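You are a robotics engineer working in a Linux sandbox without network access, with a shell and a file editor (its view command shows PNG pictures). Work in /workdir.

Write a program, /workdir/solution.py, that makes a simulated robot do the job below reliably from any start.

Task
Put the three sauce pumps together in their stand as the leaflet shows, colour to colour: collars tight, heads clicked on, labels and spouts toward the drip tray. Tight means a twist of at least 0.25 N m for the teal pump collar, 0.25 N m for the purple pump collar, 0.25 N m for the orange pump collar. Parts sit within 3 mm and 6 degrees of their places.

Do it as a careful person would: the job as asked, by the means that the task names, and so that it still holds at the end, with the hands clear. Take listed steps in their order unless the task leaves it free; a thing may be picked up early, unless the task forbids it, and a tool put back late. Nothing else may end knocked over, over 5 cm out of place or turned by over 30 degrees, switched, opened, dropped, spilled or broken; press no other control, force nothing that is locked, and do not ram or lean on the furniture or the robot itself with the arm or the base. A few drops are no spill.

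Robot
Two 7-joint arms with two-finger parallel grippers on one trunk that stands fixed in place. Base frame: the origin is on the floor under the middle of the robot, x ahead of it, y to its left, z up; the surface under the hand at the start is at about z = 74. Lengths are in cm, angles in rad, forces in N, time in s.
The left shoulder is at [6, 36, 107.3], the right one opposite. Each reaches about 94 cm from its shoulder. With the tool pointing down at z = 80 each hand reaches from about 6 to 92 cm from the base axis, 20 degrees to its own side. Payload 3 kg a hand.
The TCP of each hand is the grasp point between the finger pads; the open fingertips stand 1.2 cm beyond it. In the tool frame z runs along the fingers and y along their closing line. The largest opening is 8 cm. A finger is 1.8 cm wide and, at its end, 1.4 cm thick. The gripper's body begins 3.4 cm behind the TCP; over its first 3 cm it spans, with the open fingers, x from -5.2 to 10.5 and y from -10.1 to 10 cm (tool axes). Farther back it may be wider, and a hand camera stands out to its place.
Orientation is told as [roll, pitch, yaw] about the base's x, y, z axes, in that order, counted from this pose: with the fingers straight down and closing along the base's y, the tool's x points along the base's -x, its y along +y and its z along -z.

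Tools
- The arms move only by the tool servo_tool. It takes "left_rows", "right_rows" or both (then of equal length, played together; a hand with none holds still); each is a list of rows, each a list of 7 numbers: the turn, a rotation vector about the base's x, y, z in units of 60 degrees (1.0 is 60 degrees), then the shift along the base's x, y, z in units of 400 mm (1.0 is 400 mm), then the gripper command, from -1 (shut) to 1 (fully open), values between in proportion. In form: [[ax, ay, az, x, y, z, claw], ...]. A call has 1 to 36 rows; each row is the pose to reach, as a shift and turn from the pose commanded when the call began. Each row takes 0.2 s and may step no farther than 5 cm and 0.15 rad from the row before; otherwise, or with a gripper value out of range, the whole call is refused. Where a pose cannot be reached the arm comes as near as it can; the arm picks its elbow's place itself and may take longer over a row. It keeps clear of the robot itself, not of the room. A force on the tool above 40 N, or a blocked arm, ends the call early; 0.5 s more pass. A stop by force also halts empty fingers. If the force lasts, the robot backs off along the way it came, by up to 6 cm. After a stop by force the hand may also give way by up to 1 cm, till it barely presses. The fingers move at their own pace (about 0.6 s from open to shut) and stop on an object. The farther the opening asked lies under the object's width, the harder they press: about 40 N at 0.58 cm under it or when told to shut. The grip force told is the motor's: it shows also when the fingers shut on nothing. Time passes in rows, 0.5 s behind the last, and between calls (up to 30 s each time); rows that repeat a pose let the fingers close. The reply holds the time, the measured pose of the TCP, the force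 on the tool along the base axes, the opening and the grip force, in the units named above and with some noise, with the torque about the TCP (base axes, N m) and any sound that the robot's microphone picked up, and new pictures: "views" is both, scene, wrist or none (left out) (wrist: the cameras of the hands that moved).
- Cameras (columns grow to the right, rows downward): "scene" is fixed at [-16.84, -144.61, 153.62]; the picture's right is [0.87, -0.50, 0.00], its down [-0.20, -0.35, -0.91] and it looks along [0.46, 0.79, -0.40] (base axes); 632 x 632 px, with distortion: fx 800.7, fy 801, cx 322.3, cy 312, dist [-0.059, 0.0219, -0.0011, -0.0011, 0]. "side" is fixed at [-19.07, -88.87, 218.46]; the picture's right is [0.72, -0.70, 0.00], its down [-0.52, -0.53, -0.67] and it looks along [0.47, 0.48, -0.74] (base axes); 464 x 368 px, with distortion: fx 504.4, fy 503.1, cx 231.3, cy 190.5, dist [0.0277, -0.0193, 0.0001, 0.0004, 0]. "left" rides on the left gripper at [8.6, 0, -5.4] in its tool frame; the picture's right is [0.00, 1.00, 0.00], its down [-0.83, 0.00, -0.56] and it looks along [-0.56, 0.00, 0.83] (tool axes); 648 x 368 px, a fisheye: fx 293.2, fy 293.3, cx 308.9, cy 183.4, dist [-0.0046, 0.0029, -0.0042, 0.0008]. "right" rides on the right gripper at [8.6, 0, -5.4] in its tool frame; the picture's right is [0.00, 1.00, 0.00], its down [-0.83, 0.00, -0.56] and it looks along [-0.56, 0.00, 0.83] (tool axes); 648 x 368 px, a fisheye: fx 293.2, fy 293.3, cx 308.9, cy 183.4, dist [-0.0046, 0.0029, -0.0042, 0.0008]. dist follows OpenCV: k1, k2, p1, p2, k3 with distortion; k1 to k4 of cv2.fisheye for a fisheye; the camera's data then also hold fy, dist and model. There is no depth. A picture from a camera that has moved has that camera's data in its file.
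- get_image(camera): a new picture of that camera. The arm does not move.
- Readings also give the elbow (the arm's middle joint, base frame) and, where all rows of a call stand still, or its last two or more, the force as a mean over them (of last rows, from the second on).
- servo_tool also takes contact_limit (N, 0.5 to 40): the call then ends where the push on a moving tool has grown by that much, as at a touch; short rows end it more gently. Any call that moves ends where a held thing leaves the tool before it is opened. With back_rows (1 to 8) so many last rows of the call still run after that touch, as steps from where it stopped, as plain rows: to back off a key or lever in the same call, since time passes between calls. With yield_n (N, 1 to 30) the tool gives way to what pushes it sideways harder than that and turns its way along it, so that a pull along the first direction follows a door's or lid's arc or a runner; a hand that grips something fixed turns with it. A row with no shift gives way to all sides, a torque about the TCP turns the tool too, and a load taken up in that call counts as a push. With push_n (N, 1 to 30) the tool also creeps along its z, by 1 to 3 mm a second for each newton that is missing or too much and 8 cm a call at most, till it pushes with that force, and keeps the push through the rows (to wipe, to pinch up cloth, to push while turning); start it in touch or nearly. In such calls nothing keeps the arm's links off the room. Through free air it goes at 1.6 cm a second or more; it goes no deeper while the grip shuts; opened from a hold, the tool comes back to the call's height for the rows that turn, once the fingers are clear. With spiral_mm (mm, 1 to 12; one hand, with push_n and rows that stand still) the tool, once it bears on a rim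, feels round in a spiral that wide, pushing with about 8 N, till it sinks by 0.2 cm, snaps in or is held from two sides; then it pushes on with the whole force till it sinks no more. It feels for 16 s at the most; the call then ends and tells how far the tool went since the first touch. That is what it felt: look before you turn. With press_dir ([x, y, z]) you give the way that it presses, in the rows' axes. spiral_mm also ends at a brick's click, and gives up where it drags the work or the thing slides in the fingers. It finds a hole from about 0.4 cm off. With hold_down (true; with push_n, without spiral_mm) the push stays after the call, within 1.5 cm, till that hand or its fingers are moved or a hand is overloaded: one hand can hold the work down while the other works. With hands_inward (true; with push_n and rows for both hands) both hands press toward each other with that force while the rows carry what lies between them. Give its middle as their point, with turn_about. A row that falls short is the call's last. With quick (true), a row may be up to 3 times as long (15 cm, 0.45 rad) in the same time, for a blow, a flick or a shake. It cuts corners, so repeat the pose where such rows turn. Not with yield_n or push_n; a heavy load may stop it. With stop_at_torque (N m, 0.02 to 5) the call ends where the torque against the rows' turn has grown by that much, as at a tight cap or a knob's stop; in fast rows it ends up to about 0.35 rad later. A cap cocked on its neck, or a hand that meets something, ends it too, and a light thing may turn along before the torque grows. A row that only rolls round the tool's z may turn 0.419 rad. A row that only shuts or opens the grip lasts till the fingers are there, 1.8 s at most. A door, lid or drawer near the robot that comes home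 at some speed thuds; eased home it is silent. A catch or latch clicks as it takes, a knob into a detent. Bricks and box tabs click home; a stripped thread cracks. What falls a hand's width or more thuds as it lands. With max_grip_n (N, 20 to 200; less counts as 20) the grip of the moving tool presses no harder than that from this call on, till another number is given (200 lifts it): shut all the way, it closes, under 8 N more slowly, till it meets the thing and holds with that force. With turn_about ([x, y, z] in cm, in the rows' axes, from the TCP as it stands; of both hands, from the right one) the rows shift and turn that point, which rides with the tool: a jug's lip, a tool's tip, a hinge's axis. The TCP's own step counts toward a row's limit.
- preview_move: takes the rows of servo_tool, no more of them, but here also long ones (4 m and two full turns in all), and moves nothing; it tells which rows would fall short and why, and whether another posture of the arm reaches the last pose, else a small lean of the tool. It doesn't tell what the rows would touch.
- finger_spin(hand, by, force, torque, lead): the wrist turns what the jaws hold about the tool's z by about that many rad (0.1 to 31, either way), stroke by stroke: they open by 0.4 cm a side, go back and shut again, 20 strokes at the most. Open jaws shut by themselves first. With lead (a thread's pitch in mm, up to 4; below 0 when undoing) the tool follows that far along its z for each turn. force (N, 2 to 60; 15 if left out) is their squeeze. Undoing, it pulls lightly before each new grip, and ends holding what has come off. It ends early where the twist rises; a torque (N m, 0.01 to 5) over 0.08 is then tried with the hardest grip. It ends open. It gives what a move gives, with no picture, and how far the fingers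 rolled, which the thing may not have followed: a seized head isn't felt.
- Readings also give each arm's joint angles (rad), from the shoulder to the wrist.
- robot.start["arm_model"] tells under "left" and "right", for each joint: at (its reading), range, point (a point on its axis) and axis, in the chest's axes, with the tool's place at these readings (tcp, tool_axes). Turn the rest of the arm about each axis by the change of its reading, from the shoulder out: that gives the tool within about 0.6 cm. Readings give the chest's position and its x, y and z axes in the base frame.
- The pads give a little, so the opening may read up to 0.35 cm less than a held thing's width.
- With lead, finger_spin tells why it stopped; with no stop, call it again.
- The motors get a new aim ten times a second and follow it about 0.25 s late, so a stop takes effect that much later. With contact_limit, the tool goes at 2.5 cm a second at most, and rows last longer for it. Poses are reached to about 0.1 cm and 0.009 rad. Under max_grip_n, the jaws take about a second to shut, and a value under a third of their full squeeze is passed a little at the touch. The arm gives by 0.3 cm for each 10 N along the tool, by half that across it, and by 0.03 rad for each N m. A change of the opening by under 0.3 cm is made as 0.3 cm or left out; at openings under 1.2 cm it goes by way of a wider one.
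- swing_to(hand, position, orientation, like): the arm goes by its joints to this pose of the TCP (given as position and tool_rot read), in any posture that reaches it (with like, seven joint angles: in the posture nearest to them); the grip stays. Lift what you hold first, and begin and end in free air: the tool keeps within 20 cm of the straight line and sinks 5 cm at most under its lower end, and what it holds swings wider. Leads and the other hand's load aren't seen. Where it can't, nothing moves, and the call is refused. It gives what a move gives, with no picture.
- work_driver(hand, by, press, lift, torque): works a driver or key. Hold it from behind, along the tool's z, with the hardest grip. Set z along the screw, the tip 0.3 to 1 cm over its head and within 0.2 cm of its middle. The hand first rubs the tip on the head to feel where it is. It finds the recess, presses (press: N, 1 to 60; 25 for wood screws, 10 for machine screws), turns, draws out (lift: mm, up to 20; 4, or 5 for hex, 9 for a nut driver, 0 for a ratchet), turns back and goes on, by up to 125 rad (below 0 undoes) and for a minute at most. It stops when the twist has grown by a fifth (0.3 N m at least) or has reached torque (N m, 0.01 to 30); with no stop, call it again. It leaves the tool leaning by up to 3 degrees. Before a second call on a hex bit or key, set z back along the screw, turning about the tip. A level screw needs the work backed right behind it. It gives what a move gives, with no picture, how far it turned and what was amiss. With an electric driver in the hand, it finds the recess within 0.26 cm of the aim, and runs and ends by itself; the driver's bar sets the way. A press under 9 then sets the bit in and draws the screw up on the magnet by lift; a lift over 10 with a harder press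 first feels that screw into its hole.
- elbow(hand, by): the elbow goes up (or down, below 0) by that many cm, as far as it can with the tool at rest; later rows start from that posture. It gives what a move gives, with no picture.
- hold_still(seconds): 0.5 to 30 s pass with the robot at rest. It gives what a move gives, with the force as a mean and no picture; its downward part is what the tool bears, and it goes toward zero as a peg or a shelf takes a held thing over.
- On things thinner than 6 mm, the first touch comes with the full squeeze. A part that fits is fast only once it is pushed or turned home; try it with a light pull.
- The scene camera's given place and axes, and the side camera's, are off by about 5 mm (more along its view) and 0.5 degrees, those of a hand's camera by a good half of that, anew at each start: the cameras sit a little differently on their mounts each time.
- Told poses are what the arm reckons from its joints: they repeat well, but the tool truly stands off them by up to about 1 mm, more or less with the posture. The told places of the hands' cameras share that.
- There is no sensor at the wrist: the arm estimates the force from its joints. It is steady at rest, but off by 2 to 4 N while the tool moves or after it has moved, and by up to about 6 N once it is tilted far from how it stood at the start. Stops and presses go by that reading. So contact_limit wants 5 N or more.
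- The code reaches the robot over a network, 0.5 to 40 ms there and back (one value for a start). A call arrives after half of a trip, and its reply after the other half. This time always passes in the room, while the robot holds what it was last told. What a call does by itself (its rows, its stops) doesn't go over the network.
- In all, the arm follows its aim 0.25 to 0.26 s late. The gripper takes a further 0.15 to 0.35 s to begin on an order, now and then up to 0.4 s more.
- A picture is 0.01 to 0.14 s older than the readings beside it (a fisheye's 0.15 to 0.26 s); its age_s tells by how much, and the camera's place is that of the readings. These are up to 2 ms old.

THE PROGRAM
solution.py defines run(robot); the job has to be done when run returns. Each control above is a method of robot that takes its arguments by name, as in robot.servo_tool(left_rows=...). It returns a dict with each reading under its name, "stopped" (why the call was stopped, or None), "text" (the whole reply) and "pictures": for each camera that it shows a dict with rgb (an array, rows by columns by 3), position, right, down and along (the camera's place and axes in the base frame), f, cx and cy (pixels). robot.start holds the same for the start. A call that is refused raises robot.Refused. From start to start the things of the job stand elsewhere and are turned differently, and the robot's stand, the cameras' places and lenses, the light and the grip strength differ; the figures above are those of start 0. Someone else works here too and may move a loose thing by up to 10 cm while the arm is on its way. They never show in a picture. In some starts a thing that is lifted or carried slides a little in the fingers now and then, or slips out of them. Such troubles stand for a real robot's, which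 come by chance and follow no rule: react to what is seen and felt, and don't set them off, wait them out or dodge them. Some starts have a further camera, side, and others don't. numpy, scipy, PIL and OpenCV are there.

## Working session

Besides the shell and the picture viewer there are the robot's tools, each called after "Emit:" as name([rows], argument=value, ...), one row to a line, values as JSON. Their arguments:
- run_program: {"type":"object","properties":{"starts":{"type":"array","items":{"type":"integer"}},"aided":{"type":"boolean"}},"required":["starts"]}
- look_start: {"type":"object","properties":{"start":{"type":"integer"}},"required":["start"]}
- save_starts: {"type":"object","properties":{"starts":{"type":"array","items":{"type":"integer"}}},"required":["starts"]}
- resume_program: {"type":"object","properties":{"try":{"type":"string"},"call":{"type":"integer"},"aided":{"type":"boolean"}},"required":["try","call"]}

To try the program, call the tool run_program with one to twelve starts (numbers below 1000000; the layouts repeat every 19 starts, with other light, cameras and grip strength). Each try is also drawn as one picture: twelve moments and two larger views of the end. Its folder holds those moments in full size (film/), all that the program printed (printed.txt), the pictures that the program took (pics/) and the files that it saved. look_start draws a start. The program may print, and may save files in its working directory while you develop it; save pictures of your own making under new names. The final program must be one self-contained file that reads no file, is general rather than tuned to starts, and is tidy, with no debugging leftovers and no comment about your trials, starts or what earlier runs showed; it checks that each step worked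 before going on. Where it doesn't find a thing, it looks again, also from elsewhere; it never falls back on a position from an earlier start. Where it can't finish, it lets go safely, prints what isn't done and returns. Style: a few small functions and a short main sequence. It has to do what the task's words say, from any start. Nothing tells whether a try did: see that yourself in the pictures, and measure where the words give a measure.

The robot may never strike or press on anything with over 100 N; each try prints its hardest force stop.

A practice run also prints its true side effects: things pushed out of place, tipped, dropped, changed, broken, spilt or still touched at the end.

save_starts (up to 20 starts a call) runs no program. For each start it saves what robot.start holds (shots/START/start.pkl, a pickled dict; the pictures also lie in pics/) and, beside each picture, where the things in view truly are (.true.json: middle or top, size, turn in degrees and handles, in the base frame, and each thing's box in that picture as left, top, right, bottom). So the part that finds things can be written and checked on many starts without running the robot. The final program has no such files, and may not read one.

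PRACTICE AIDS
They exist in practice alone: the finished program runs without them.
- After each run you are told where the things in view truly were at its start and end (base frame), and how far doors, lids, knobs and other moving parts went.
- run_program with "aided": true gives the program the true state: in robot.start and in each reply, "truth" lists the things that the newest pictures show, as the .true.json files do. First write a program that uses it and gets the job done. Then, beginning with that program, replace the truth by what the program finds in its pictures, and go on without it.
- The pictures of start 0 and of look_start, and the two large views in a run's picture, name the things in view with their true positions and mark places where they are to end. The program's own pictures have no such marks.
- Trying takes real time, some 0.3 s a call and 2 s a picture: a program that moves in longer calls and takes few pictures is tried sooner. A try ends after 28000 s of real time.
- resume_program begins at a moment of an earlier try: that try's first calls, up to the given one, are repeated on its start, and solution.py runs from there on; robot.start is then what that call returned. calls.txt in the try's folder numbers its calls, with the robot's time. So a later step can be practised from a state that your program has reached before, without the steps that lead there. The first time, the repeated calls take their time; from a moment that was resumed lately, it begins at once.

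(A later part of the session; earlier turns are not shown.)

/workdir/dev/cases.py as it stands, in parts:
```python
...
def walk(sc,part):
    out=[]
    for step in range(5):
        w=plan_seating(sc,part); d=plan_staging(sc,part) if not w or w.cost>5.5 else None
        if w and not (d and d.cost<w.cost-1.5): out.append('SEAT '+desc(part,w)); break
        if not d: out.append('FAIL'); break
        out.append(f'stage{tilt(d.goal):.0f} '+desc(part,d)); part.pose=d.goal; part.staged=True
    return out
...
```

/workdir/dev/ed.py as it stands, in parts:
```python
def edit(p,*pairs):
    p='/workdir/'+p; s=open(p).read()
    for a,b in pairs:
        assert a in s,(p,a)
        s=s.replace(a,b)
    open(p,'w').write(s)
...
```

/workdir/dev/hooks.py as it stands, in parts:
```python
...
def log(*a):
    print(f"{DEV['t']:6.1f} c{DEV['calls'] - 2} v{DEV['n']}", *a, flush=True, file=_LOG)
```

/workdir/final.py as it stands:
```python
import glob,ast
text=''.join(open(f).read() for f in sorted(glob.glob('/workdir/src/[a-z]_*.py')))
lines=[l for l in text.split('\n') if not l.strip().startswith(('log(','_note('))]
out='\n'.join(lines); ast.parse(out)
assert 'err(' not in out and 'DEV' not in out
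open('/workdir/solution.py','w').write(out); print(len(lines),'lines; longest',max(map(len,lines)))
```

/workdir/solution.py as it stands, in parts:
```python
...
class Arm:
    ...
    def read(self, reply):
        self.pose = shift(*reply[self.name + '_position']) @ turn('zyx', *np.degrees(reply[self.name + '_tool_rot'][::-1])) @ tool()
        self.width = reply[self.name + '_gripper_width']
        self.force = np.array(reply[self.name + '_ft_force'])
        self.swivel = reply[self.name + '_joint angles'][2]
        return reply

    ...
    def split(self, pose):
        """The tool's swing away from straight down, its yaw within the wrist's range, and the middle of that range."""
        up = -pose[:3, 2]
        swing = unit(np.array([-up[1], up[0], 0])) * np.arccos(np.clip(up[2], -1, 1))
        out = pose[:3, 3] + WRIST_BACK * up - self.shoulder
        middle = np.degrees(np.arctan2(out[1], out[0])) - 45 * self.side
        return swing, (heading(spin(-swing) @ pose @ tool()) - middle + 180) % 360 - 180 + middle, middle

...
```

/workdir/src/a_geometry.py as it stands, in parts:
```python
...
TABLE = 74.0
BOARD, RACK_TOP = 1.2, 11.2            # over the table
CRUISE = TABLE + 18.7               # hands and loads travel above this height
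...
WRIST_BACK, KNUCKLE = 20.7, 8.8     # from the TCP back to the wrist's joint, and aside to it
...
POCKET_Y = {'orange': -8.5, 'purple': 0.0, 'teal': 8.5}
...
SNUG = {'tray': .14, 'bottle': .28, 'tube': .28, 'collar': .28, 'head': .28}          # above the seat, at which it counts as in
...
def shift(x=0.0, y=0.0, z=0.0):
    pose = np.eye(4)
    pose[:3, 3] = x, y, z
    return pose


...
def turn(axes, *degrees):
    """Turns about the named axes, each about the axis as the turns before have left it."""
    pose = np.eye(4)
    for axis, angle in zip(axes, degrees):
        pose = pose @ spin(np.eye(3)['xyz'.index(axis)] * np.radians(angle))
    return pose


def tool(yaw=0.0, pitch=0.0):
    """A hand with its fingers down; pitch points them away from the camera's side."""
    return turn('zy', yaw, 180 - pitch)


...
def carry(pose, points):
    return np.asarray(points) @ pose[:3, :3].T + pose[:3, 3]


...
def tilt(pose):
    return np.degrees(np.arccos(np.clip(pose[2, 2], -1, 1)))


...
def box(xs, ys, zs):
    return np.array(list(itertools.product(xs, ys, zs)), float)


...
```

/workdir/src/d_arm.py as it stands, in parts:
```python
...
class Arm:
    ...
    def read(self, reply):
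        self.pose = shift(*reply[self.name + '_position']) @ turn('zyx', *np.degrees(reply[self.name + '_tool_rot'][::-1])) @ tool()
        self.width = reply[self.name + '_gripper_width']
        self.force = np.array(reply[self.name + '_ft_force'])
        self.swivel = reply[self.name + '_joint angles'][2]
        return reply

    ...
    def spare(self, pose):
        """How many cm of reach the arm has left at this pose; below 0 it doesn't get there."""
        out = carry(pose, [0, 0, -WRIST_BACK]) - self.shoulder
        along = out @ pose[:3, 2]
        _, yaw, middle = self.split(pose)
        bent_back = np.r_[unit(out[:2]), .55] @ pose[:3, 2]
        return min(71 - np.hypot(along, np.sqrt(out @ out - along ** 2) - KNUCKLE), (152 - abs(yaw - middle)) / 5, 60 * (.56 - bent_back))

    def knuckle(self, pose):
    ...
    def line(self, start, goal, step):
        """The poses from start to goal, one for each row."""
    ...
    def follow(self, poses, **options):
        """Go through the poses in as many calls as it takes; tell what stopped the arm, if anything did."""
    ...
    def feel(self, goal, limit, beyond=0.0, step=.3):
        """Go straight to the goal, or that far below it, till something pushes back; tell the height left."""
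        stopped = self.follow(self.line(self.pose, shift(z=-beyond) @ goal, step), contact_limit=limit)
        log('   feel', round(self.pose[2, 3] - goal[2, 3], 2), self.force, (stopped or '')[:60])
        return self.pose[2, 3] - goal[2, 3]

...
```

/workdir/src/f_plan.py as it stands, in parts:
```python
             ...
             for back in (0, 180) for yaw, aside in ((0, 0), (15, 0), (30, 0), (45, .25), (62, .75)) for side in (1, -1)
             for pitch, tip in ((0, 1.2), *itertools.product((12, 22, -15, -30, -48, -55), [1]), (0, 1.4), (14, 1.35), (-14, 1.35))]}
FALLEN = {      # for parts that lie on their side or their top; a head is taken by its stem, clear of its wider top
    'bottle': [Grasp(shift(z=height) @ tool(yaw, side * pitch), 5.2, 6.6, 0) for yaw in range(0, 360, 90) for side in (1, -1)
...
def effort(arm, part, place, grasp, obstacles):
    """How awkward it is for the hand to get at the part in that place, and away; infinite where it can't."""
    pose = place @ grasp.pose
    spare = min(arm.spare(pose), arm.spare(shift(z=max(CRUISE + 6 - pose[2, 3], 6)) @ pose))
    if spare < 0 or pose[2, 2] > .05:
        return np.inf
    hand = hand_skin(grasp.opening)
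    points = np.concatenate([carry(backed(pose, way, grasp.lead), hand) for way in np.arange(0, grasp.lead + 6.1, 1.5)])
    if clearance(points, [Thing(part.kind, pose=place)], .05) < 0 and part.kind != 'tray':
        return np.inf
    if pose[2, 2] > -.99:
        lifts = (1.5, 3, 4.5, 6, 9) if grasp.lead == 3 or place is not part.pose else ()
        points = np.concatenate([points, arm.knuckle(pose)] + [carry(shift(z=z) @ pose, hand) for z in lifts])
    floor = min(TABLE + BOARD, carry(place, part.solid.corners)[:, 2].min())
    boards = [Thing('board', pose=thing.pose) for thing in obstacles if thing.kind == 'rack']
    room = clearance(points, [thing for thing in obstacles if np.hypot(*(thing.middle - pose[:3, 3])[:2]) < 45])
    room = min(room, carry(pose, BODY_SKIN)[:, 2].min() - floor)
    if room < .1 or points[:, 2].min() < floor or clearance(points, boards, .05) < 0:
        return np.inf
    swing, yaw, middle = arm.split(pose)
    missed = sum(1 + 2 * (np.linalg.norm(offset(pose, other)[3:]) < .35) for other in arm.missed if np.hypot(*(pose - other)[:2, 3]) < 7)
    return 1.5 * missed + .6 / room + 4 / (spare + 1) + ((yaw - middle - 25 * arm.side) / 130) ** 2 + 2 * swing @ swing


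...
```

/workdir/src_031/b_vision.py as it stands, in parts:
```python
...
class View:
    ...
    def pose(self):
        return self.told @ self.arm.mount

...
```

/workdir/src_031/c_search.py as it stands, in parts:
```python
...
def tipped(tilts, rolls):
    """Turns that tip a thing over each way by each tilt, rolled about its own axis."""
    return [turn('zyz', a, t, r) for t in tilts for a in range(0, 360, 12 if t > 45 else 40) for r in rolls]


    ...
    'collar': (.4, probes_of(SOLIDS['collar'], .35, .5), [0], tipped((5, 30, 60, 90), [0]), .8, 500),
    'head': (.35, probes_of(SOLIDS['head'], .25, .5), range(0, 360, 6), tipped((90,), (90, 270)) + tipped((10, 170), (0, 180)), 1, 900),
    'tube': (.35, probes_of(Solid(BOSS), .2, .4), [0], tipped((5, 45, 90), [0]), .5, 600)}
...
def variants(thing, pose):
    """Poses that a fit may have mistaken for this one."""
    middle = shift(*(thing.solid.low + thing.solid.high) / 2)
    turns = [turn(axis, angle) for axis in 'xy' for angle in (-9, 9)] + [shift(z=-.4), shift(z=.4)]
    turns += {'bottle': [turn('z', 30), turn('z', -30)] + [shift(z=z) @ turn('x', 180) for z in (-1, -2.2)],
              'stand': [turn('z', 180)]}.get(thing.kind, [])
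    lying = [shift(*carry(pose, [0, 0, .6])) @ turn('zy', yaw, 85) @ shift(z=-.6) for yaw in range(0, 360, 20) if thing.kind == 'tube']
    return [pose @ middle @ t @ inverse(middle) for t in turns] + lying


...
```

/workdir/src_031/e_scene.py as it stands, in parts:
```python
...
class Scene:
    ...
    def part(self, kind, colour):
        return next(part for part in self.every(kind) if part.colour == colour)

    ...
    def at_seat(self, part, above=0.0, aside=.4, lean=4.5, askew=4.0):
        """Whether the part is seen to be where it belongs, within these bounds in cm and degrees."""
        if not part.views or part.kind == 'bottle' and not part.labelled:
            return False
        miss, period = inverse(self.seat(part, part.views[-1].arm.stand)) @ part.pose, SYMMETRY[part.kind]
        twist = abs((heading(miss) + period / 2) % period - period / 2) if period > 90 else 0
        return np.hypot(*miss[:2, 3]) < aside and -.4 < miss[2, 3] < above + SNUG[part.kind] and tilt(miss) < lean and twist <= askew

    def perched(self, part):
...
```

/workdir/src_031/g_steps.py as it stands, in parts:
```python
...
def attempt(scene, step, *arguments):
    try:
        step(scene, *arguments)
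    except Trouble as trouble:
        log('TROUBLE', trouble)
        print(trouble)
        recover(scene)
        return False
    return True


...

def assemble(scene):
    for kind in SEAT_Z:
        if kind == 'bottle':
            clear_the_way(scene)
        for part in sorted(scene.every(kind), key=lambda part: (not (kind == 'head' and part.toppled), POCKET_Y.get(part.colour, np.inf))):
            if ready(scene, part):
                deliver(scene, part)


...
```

```bash
cd /workdir; cat runs/032_start162/log.txt | cut -c1-200 | grep -v "refit\|   stand\|under"
```

```text
 694.3 c-1 v0       [right p=[ 81.   -30.49  95.7 ] w=7.98 F=[-1.8 -0.1 -1.4]] ['taken']
 694.3 c0 v0       [left p=[ 45.01  47.97 105.  ] w=5.19 F=[ 0.7  2.  -0.3]] ['taken']
 707.4 c8 v4 calibrated right [71.95  1.01 75.49] yaw -0.0 tilt 0.0 ERR [-0.05  0.01 -0.01] yaw -0.0 truetilt 0 [ 0.08  0.36 -0.72 -0.16 -0.13 -0.14] 0.7362466601802081
 728.6 c17 v8 calibrated left [72.01  1.01 75.49] yaw 0.0 tilt 0.0 ERR [ 0.01  0.01 -0.01] yaw 0.0 truetilt 0 [-0.02  0.18 -0.33 -0.11  0.08  0.09] 0.6571390738765223
 752.6 c28 v13 scan teal collar 0.58 [ 83.49 -35.29  76.2 ] yaw -4.6 tilt 0.0 ERR [-0.01  0.01  0.  ] yaw 0.0 truetilt 0
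 767.9 c36 v17   near teal collar 0.53 [ 83.5 -35.3  76.2] yaw -13.1 tilt 0.0 ERR [-0.  0.  0.] yaw 0.0 truetilt 0
 785.5 c46 v22 scan teal collar 0.72 [ 83.53 -35.33  76.2 ] yaw 0.4 tilt 0.0 ERR [ 0.03 -0.03  0.  ] yaw 0.0 truetilt 0
 803.1 c56 v27 scan orange head 0.92 [ 64.13 -37.53  76.5 ] yaw 1.7 tilt 0.0 ERR [-0.07 -0.03 -0.  ] yaw -0.3 truetilt 0
 820.5 c66 v32 scan purple head 0.97 [ 63.89 -29.73  76.5 ] yaw 1.9 tilt 0.0 ERR [-0.01 -0.03  0.  ] yaw -0.1 truetilt 0
 837.9 c76 v37 scan teal head 0.96 [ 67.28 -21.72  76.5 ] yaw -56.5 tilt 0.0 ERR [-0.02 -0.02  0.  ] yaw 0.5 truetilt 0
 837.9 c76 v37 stage orange head right 1.3 (array([ 0., -0.,  0.]), np.float64(1.7409838881501187)) [53.29  3.26 73.99]
 862.2 c78 v38    confirm [0.73 0.78] 0.06
 863.6 c80 v39    confirm [0.57 0.69] 0.13
 866.8 c82 v39    feel 0.01 [-0.6  0.   0.2] 
 868.0 c83 v39    grip 2.46 [ 0.   0.3 -0.1]
 873.5 c85 v40    in hand 0.87 0.87 0.09 [-0.    0.05 -0.   -0.1   0.57  0.17] was [52.68  1.04 78.28] yaw 75.1 tilt 0.3 ERR [-0.02  0.04 -0.12] yaw 0.1 truetilt 1 now [52.62  1.05 78.31] yaw 74.9 til
 876.9 c87 v40    feel -0.02 [-2.5  1.7  0.1] stopped in row 8 (right hand): the force on the tool changed
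 880.3 c90 v41    let go 0.88 [-0.31  0.03 -0.03 -0.01 -0.63  0.19] [52.61  0.7  75.22] yaw 75.2 tilt 0.6 ERR [-0.09  0.    0.22] yaw 0.2 truetilt 11
 880.3 c90 v41 stage purple head right 1.5 (array([0., 0., 0.]), np.float64(1.8549504690786662)) [48.29 12.26 73.99]
 901.7 c92 v42    confirm [0.83 0.9 ] 0.06
 903.2 c94 v43    confirm [0.73 0.89] 0.07
 906.4 c96 v43    feel -0.03 [-2.4  0.6  0.4] 
 907.5 c97 v43    grip 2.46 [-2.6  0.5  0.3]
 913.2 c99 v44    in hand 0.83 0.83 0.1 [-0.01  0.05  0.01 -0.05  0.66  0.16] was [47.65  9.96 78.28] yaw 74.8 tilt 0.0 ERR [-0.05 -0.04 -0.02] yaw -0.2 truetilt 1 now [47.59  9.97 78.3 ] yaw 74.7 til
 916.7 c101 v44    feel -0.0 [-1.6  1.3 -0.2] stopped in row 9 (right hand): the force on the tool changed
 920.4 c104 v45    let go 0.89 [-0.01 -0.01 -0.    0.02 -0.09  0.67] [47.71  9.98 75.27] yaw 75.9 tilt 0.2 ERR [ 0.01 -0.02 -0.03] yaw -0.1 truetilt 0
 920.4 c104 v45 seat teal collar right 14.4 (array([-0.24, -0.91,  0.  ]), np.float64(165.37306468758146)) (array([-0.24, -0.91,  0.  ]), np.float64(165.00000602729543))
 928.9 c106 v46    confirm [0.65 0.72] 0.11
 930.3 c108 v47    confirm [0.81 0.83] 0.04
 932.3 c110 v47    feel -0.06 [-2.8  0.7 -0.4] 
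 936.0 c111 v47    feel -0.0 [-2.8  1.1  0.1] 
 937.1 c112 v47    grip 3.84 [-2.8  0.9 -1.1]
 944.0 c115 v48    in hand 0.7 0.7 0.09 [ 0.    0.07  0.02 -0.19  0.4  -0.  ] was [75.01  9.5  92.34] yaw -0.2 tilt 0.1 ERR [-0.09  0.   -0.06] yaw 0.0 truetilt 0 now [75.02  9.43 92.34] yaw -0.4 tilt
 950.1 c117 v48    feel -0.07 [-2.4  1.4 -0.4] stopped in row 21 (right hand): the force on the tool change
 953.4 c120 v49    let go 0.86 [-0.03 -0.04 -0.    0.07 -0.1   0.03] [74.97  9.45 86.03] yaw -0.1 tilt 0.2 ERR [-0.03 -0.05 -0.07] yaw 0.0 truetilt 0
 953.4 c120 v49 seat teal collar left 2.5 (array([ 0., -0.,  0.]), np.float64(-45.05868472172216)) (array([ 0., -0.,  0.]), np.float64(-45.05868472172216))
 967.0 c124 v50    confirm [0.71 0.8 ] 0.08
 968.4 c126 v51    confirm [0.65 0.81] 0.11
 971.5 c128 v51    feel -0.0 [ 0.5  1.7 -0.6] 
 973.1 c129 v51    grip 3.87 [ 0.6  1.9 -0.4]
 975.5 c131 v51    feel 0.01 [-0.9  1.6 -0.3] stopped in row 2 (left hand): the force on the tool changed 
1045.3 c132 v51       [left p=[75.15  9.5  86.73] w=5.94 F=[ 0.  -0.5  0.5]] ['fingers rolled: 18.675', 'strokes: 7']
1045.3 c132 v51    spin  [75.15  9.5  86.73] -0.07
1047.9 c135 v52    let go 0.78 [ 0.02  0.01 -0.04 -0.1   0.14 -0.3 ] [75.13  9.53 85.35] yaw -0.3 tilt 0.2 ERR [ 0.03  0.03 -0.05] yaw 0.0 truetilt 0
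1047.9 c135 v52 seat teal collar left 4.9 (array([-0.,  0.,  0.]), np.float64(-45.30475751053429)) (array([-0.,  0.,  0.]), np.float64(-45.30475751053429))
1055.2 c138 v53    confirm [0.68 0.8 ] 0.08
1056.6 c140 v54    confirm [0.63 0.77] 0.07
1059.7 c142 v54    feel 0.03 [0.3 0.2 0.5] 
1061.4 c143 v54    grip 3.9 [1.3 1.1 0.5]
1063.6 c145 v54    feel 0.0 [1.8 1.4 1.4] stopped in row 2 (left hand): the force on the tool changed 
1124.9 c146 v54       [left p=[75.14  9.63 86.6 ] w=6.0 F=[ 1.5  0.4 -2. ]] ['fingers rolled: 10.943', 'strokes: 6', 'stopped: the twist at the wrist rose to the torque asked for']
1124.9 c146 v54    spin the twist at the wrist rose to the torque asked for [75.14  9.63 86.6 ] -0.22
1127.7 c149 v55    let go 0.78 [-0.   -0.06 -0.02 -0.01 -0.11  0.15] [75.1   9.45 85.36] yaw 0.2 tilt 0.1 ERR [ 0.   -0.05 -0.04] yaw 0.0 truetilt 0
1127.7 c149 v55 DONE teal collar [75.1   9.45 85.36] yaw 0.2 tilt 0.1 ERR [ 0.   -0.05 -0.04] yaw 0.0 truetilt 0
1127.7 c149 v55 seat orange head right 2.1 (array([ 0.01, -0.  ,  0.  ]), np.float64(75.22312125157069)) (array([ 0., -0.,  0.]), np.float64(6.027295412991407e-06))
1138.8 c151 v55       [right p=[ 45.02 -47.94 105.07] w=5.22 F=[-1.8  1.   0.1]] ['right hand out of reach, approached as far as the arm can: row 1']
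1138.8 c151 v55    elbow -0.346
1144.3 c153 v56    confirm [0.88 0.88] 0.02
1145.8 c155 v57    confirm [0.77 0.81] 0.1
1147.9 c157 v57    feel 0.02 [-1.7  1.7  0.2] 
1150.0 c158 v57    feel -0.0 [-2.3  1.1  0. ] 
1150.9 c159 v57    grip 2.46 [-2.   2.5  0.7]
1155.6 c161 v58    in hand 0.58 0.58 0.28 [-0.01  0.02 -0.21 -0.06  0.53 -1.23] was [72.68 -7.51 92.7 ] yaw -0.1 tilt 0.4 ERR [-0.02  0.09 -0.2 ] yaw -1.1 truetilt 2 now [72.68 -7.54 92.93] yaw 1.1 ti
1159.0 c163 v58    feel -0.22 [-2.7 -0.6  0.2] stopped in row 6 (right hand): the force on the tool changed
1162.3 c164 v58       [right p=[75.24 -7.32 90.84] w=2.46 F=[-6.3 -1.8 19.3]] ['heard: snap']
1162.3 c164 v58    click [75.24 -7.32 90.84] [-6.3 -1.8 19.3] None
1163.3 c165 v58    after [75.25 -7.32 90.84] [-6.2 -1.5 19.2]
1164.4 c166 v58    eased [75.06 -7.34 90.81] [-3.1  1.4  5. ]
1167.3 c169 v59    let go 0.56 [-0.08 -0.01 -0.02 -0.04 -0.28  0.77] [72.69 -7.37 89.76] yaw 0.8 tilt 0.6 ERR [-0.01  0.03 -0.14] yaw -0.2 truetilt 1
1167.3 c169 v59 DONE orange head [72.69 -7.37 89.76] yaw 0.8 tilt 0.6 ERR [-0.01  0.03 -0.14] yaw -0.2 truetilt 1
1167.3 c169 v59 seat purple head right 2.8 (array([ 0.21, -0.05,  0.  ]), np.float64(75.89120998123907)) (array([ 0.  , -0.21,  0.  ]), np.float64(6.027295412991407e-06))
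1176.4 c171 v60    confirm [0.9 0.9] 0.03
1177.8 c173 v61    confirm [0.8  0.85] 0.04
1179.8 c175 v61    feel 0.01 [-1.9  0.2  0.1] 
1181.7 c176 v61    feel 0.02 [-3.1  1.1 -1. ] 
1182.8 c177 v61    grip 2.46 [-2.6  1.1 -0.6]
1187.8 c179 v62    in hand 0.63 0.63 0.13 [-0.    0.02 -0.1  -0.08 -1.03 -0.95] was [72.76  1.07 92.63] yaw 0.2 tilt 0.2 ERR [-0.04  0.07 -0.07] yaw -0.8 truetilt 1 now [72.76  1.04 92.68] yaw 1.1 til
1191.0 c181 v62    feel -0.12 [-3.   0.4 -2.2] stopped in row 6 (right hand): the force on the tool changed
1194.3 c182 v62       [right p=[75.19  1.1  90.92] w=2.46 F=[-5.7 -2.7 19.2]] ['heard: snap']
1194.3 c182 v62    click [75.19  1.1  90.92] [-5.7 -2.7 19.2] None
1195.2 c183 v62    after [75.18  1.11 90.92] [-5.4 -2.7 19.5]
1196.4 c184 v62    eased [75.11  1.07 90.89] [-2.8  0.7  3.8]
1200.8 c188 v63    let go 0.56 [ 0.04  0.   -0.02  0.   -0.    0.53] [72.84  1.06 89.83] yaw 0.7 tilt 0.2 ERR [ 0.04  0.06 -0.07] yaw -0.3 truetilt 1
1200.8 c188 v63 DONE purple head [72.84  1.06 89.83] yaw 0.7 tilt 0.2 ERR [ 0.04  0.06 -0.07] yaw -0.3 truetilt 1
1200.8 c188 v63 seat teal head right 4.0 (array([-0.17, -0.34,  0.  ]), np.float64(-26.46233424516595)) (array([ 0.19, -0.33,  0.  ]), np.float64(30.000006027295427))
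1206.9 c190 v64    confirm [0.86 0.91] 0.07
1208.3 c192 v65    confirm [0.82 0.89] 0.06
1210.3 c194 v65    feel 0.07 [-2.1  1.6  0.1] 
1212.2 c195 v65    feel -0.04 [-3.   1.   0.9] 
1213.4 c196 v65    grip 2.46 [-2.9  1.4  0.7]
1217.9 c198 v66    in hand 0.72 0.72 0.15 [ 0.01  0.03 -0.11 -0.05 -1.78  1.31] was [72.76  9.57 92.7 ] yaw 0.0 tilt 0.3 ERR [0.06 0.07 0.  ] yaw 0.0 truetilt 0 now [72.73  9.64 92.75] yaw -1.2 tilt 2
1220.9 c200 v66    feel -0.2 [-4.4  0.3  7.9] 
1224.3 c201 v66       [right p=[75.13  9.61 90.94] w=2.46 F=[-5.7 -1.  19.6]] ['heard: snap']
1224.3 c201 v66    click [75.13  9.61 90.94] [-5.7 -1.  19.6] None
1225.2 c202 v66    after [75.12  9.61 90.93] [-5.8 -1.1 19.8]
1226.3 c203 v66    eased [75.09  9.59 90.93] [-3.1  2.1  6.5]
1230.5 c207 v67    let go 0.82 [ 0.04  0.05 -0.02  0.23 -0.22  0.22] [72.79  9.64 89.82] yaw 0.1 tilt 0.4 ERR [ 0.09  0.14 -0.08] yaw -0.9 truetilt 1
1230.5 c207 v67 DONE teal head [72.79  9.64 89.82] yaw 0.1 tilt 0.4 ERR [ 0.09  0.14 -0.08] yaw -0.9 truetilt 1
```

```bash
cd /workdir; cp -r src src_032; python final.py; python - <<'E'
import ast,re,collections
src=open('solution.py').read(); t=ast.parse(src)
names=collections.Counter(n.id for n in ast.walk(t) if isinstance(n,ast.Name) and isinstance(n.ctx,ast.Load))
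attrs=collections.Counter(n.attr for n in ast.walk(t) if isinstance(n,ast.Attribute) and isinstance(n.ctx,ast.Load))
for n in ast.walk(t):
    if isinstance(n,(ast.FunctionDef,ast.ClassDef)) and not names[n.name] and not attrs[n.name]: print('unused def',n.name)
    if isinstance(n,ast.Attribute) and isinstance(n.ctx,ast.Store) and not attrs[n.attr]: print('unused attr',n.attr)
for n in t.body:
    if isinstance(n,ast.Assign):
        for m in ast.walk(n):
            if isinstance(m,ast.Name) and isinstance(m.ctx,ast.Store) and not names[m.id]: print('unused global',m.id)
for f in ast.walk(t):
    if isinstance(f,ast.FunctionDef):
        st={m.id for m in ast.walk(f) if isinstance(m,ast.Name) and isinstance(m.ctx,ast.Store)}|{a.arg for a in f.args.args}
        ld={m.id for m in ast.walk(f) if isinstance(m,ast.Name) and isinstance(m.ctx,ast.Load)}
        if st-ld-{'_','self'}: print(f.name,'unused',st-ld-{'_','self'})
        L=f.end_lineno-f.lineno+1
        if L>22: print('long',f.name,L)
print(collections.Counter(len(l)//10*10 for l in src.split('\n') if len(l)>110))
for i,l in enumerate(src.split('\n')):
    if len(l)>130: print(i+1,len(l),l.strip()[:80])
E
```

```text
1421 lines; longest 139
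unused def run
unused def __init__
unused def __init__
unused def __str__
unused def __init__
unused def __init__
unused def __init__
unused def __init__
unused def __init__
long outline 26
long edges 23
long take 25
long insert 23
feel unused {'stopped'}
Counter({110: 55, 120: 33, 130: 9})
157 132 FINGER = [box([-.9, .9], [0, 1.4], [-.6, 1.2]), np.r_[box([-.9, .9], [0, 1.4], [
492 136 'head': (.35, probes_of(SOLIDS['head'], .25, .5), range(0, 360, 6), tipped((90,)
545 135 lying = [shift(*carry(pose, [0, 0, .6])) @ turn('zy', yaw, 85) @ shift(z=-.6) fo
651 132 self.pose = shift(*reply[self.name + '_position']) @ turn('zyx', *np.degrees(rep
674 138 return min(71 - np.hypot(along, np.sqrt(out @ out - along ** 2) - KNUCKLE), (152
796 133 return np.hypot(*miss[:2, 3]) < aside and -.4 < miss[2, 3] < above + SNUG[part.k
983 133 for pitch, tip in ((0, 1.2), *itertools.product((12, 22, -15, -30, -48, -55), [1
1030 137 missed = sum(1 + 2 * (np.linalg.norm(offset(pose, other)[3:]) < .35) for other i
1393 139 for part in sorted(scene.every(kind), key=lambda part: (not (kind == 'head' and 
```

```bash
cd /workdir; python - <<'E'
exec(open('dev/ed.py').read())
edit('src/a_geometry.py',
("FINGER = [box([-.9, .9], [0, 1.4], [-.6, 1.2]), np.r_","FINGER = [box([-.9, .9], [0, 1.4], [-.6, 1.2]),\n          np.r_"),
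("BOARD, RACK_TOP = 1.2, 11.2            # over the table","BOARD, RACK_TOP = 1.2, 11.2         # over the table"))
edit('src/c_search.py',
("range(0, 360, 6), tipped((90,), (90, 270))","range(0, 360, 6),\n             tipped((90,), (90, 270))"),
("""    lying = [shift(*carry(pose, [0, 0, .6])) @ turn('zy', yaw, 85) @ shift(z=-.6) for yaw in range(0, 360, 20) if thing.kind == 'tube']
""","""    lying = [shift(*carry(pose, [0, 0, .6])) @ turn('zy', yaw, 85) @ shift(z=-.6)
             for yaw in range(0, 360, 20) if thing.kind == 'tube']
"""))
edit('src/d_arm.py',
("""        self.pose = shift(*reply[self.name + '_position']) @ turn('zyx', *np.degrees(reply[self.name + '_tool_rot'][::-1])) @ tool()
""","""        roll, pitch, yaw = np.degrees(reply[self.name + '_tool_rot'])
        self.pose = shift(*reply[self.name + '_position']) @ turn('zyx', yaw, pitch, roll) @ tool()
"""),
("""        return min(71 - np.hypot(along, np.sqrt(out @ out - along ** 2) - KNUCKLE), (152 - abs(yaw - middle)) / 5, 60 * (.56 - bent_back))
""","""        stretch = np.hypot(along, np.sqrt(out @ out - along ** 2) - KNUCKLE)
        return min(71 - stretch, (152 - abs(yaw - middle)) / 5, 60 * (.56 - bent_back))
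"""),
("""        stopped = self.follow(self.line(self.pose, shift(z=-beyond) @ goal, step), contact_limit=limit)
        log('   feel', round(self.pose[2, 3] - goal[2, 3], 2), self.force, (stopped or '')[:60])
""","""        self.follow(self.line(self.pose, shift(z=-beyond) @ goal, step), contact_limit=limit)
        log('   feel', round(self.pose[2, 3] - goal[2, 3], 2), self.force)
"""))
edit('src/e_scene.py',
("""        return np.hypot(*miss[:2, 3]) < aside and -.4 < miss[2, 3] < above + SNUG[part.kind] and tilt(miss) < lean and twist <= askew
""","""        placed = np.hypot(*miss[:2, 3]) < aside and -.4 < miss[2, 3] < above + SNUG[part.kind]
        return placed and tilt(miss) < lean and twist <= askew
"""))
edit('src/f_plan.py',
("""(12, 22, -15, -30, -48, -55), [1]), (0, 1.4), (14, 1.35), (-14, 1.35))]}""","""(12, 22, -15, -30, -48, -55), [1]),
                                (0, 1.4), (14, 1.35), (-14, 1.35))]}"""),
("""< .35) for other in arm.missed if np.hypot""","""< .35)
                 for other in arm.missed if np.hypot"""))
edit('src/g_steps.py',
("""def assemble(scene):
""",'''def turn_order(part):
    """Toppled heads go first, as they need the most room; otherwise from right to left."""
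    return not (part.kind == 'head' and part.toppled), POCKET_Y.get(part.colour, np.inf)


def assemble(scene):
'''),
("key=lambda part: (not (kind == 'head' and part.toppled), POCKET_Y.get(part.colour, np.inf))):","key=turn_order):"),
("""        step(scene, *arguments)
    except Trouble as trouble:""","""        step(scene, *arguments)
    except (Trouble, np.linalg.LinAlgError) as trouble:"""))
E
sed -i 's/turn_order/precedence/g' src/g_steps.py; python final.py
```

```text
1434 lines; longest 129
```

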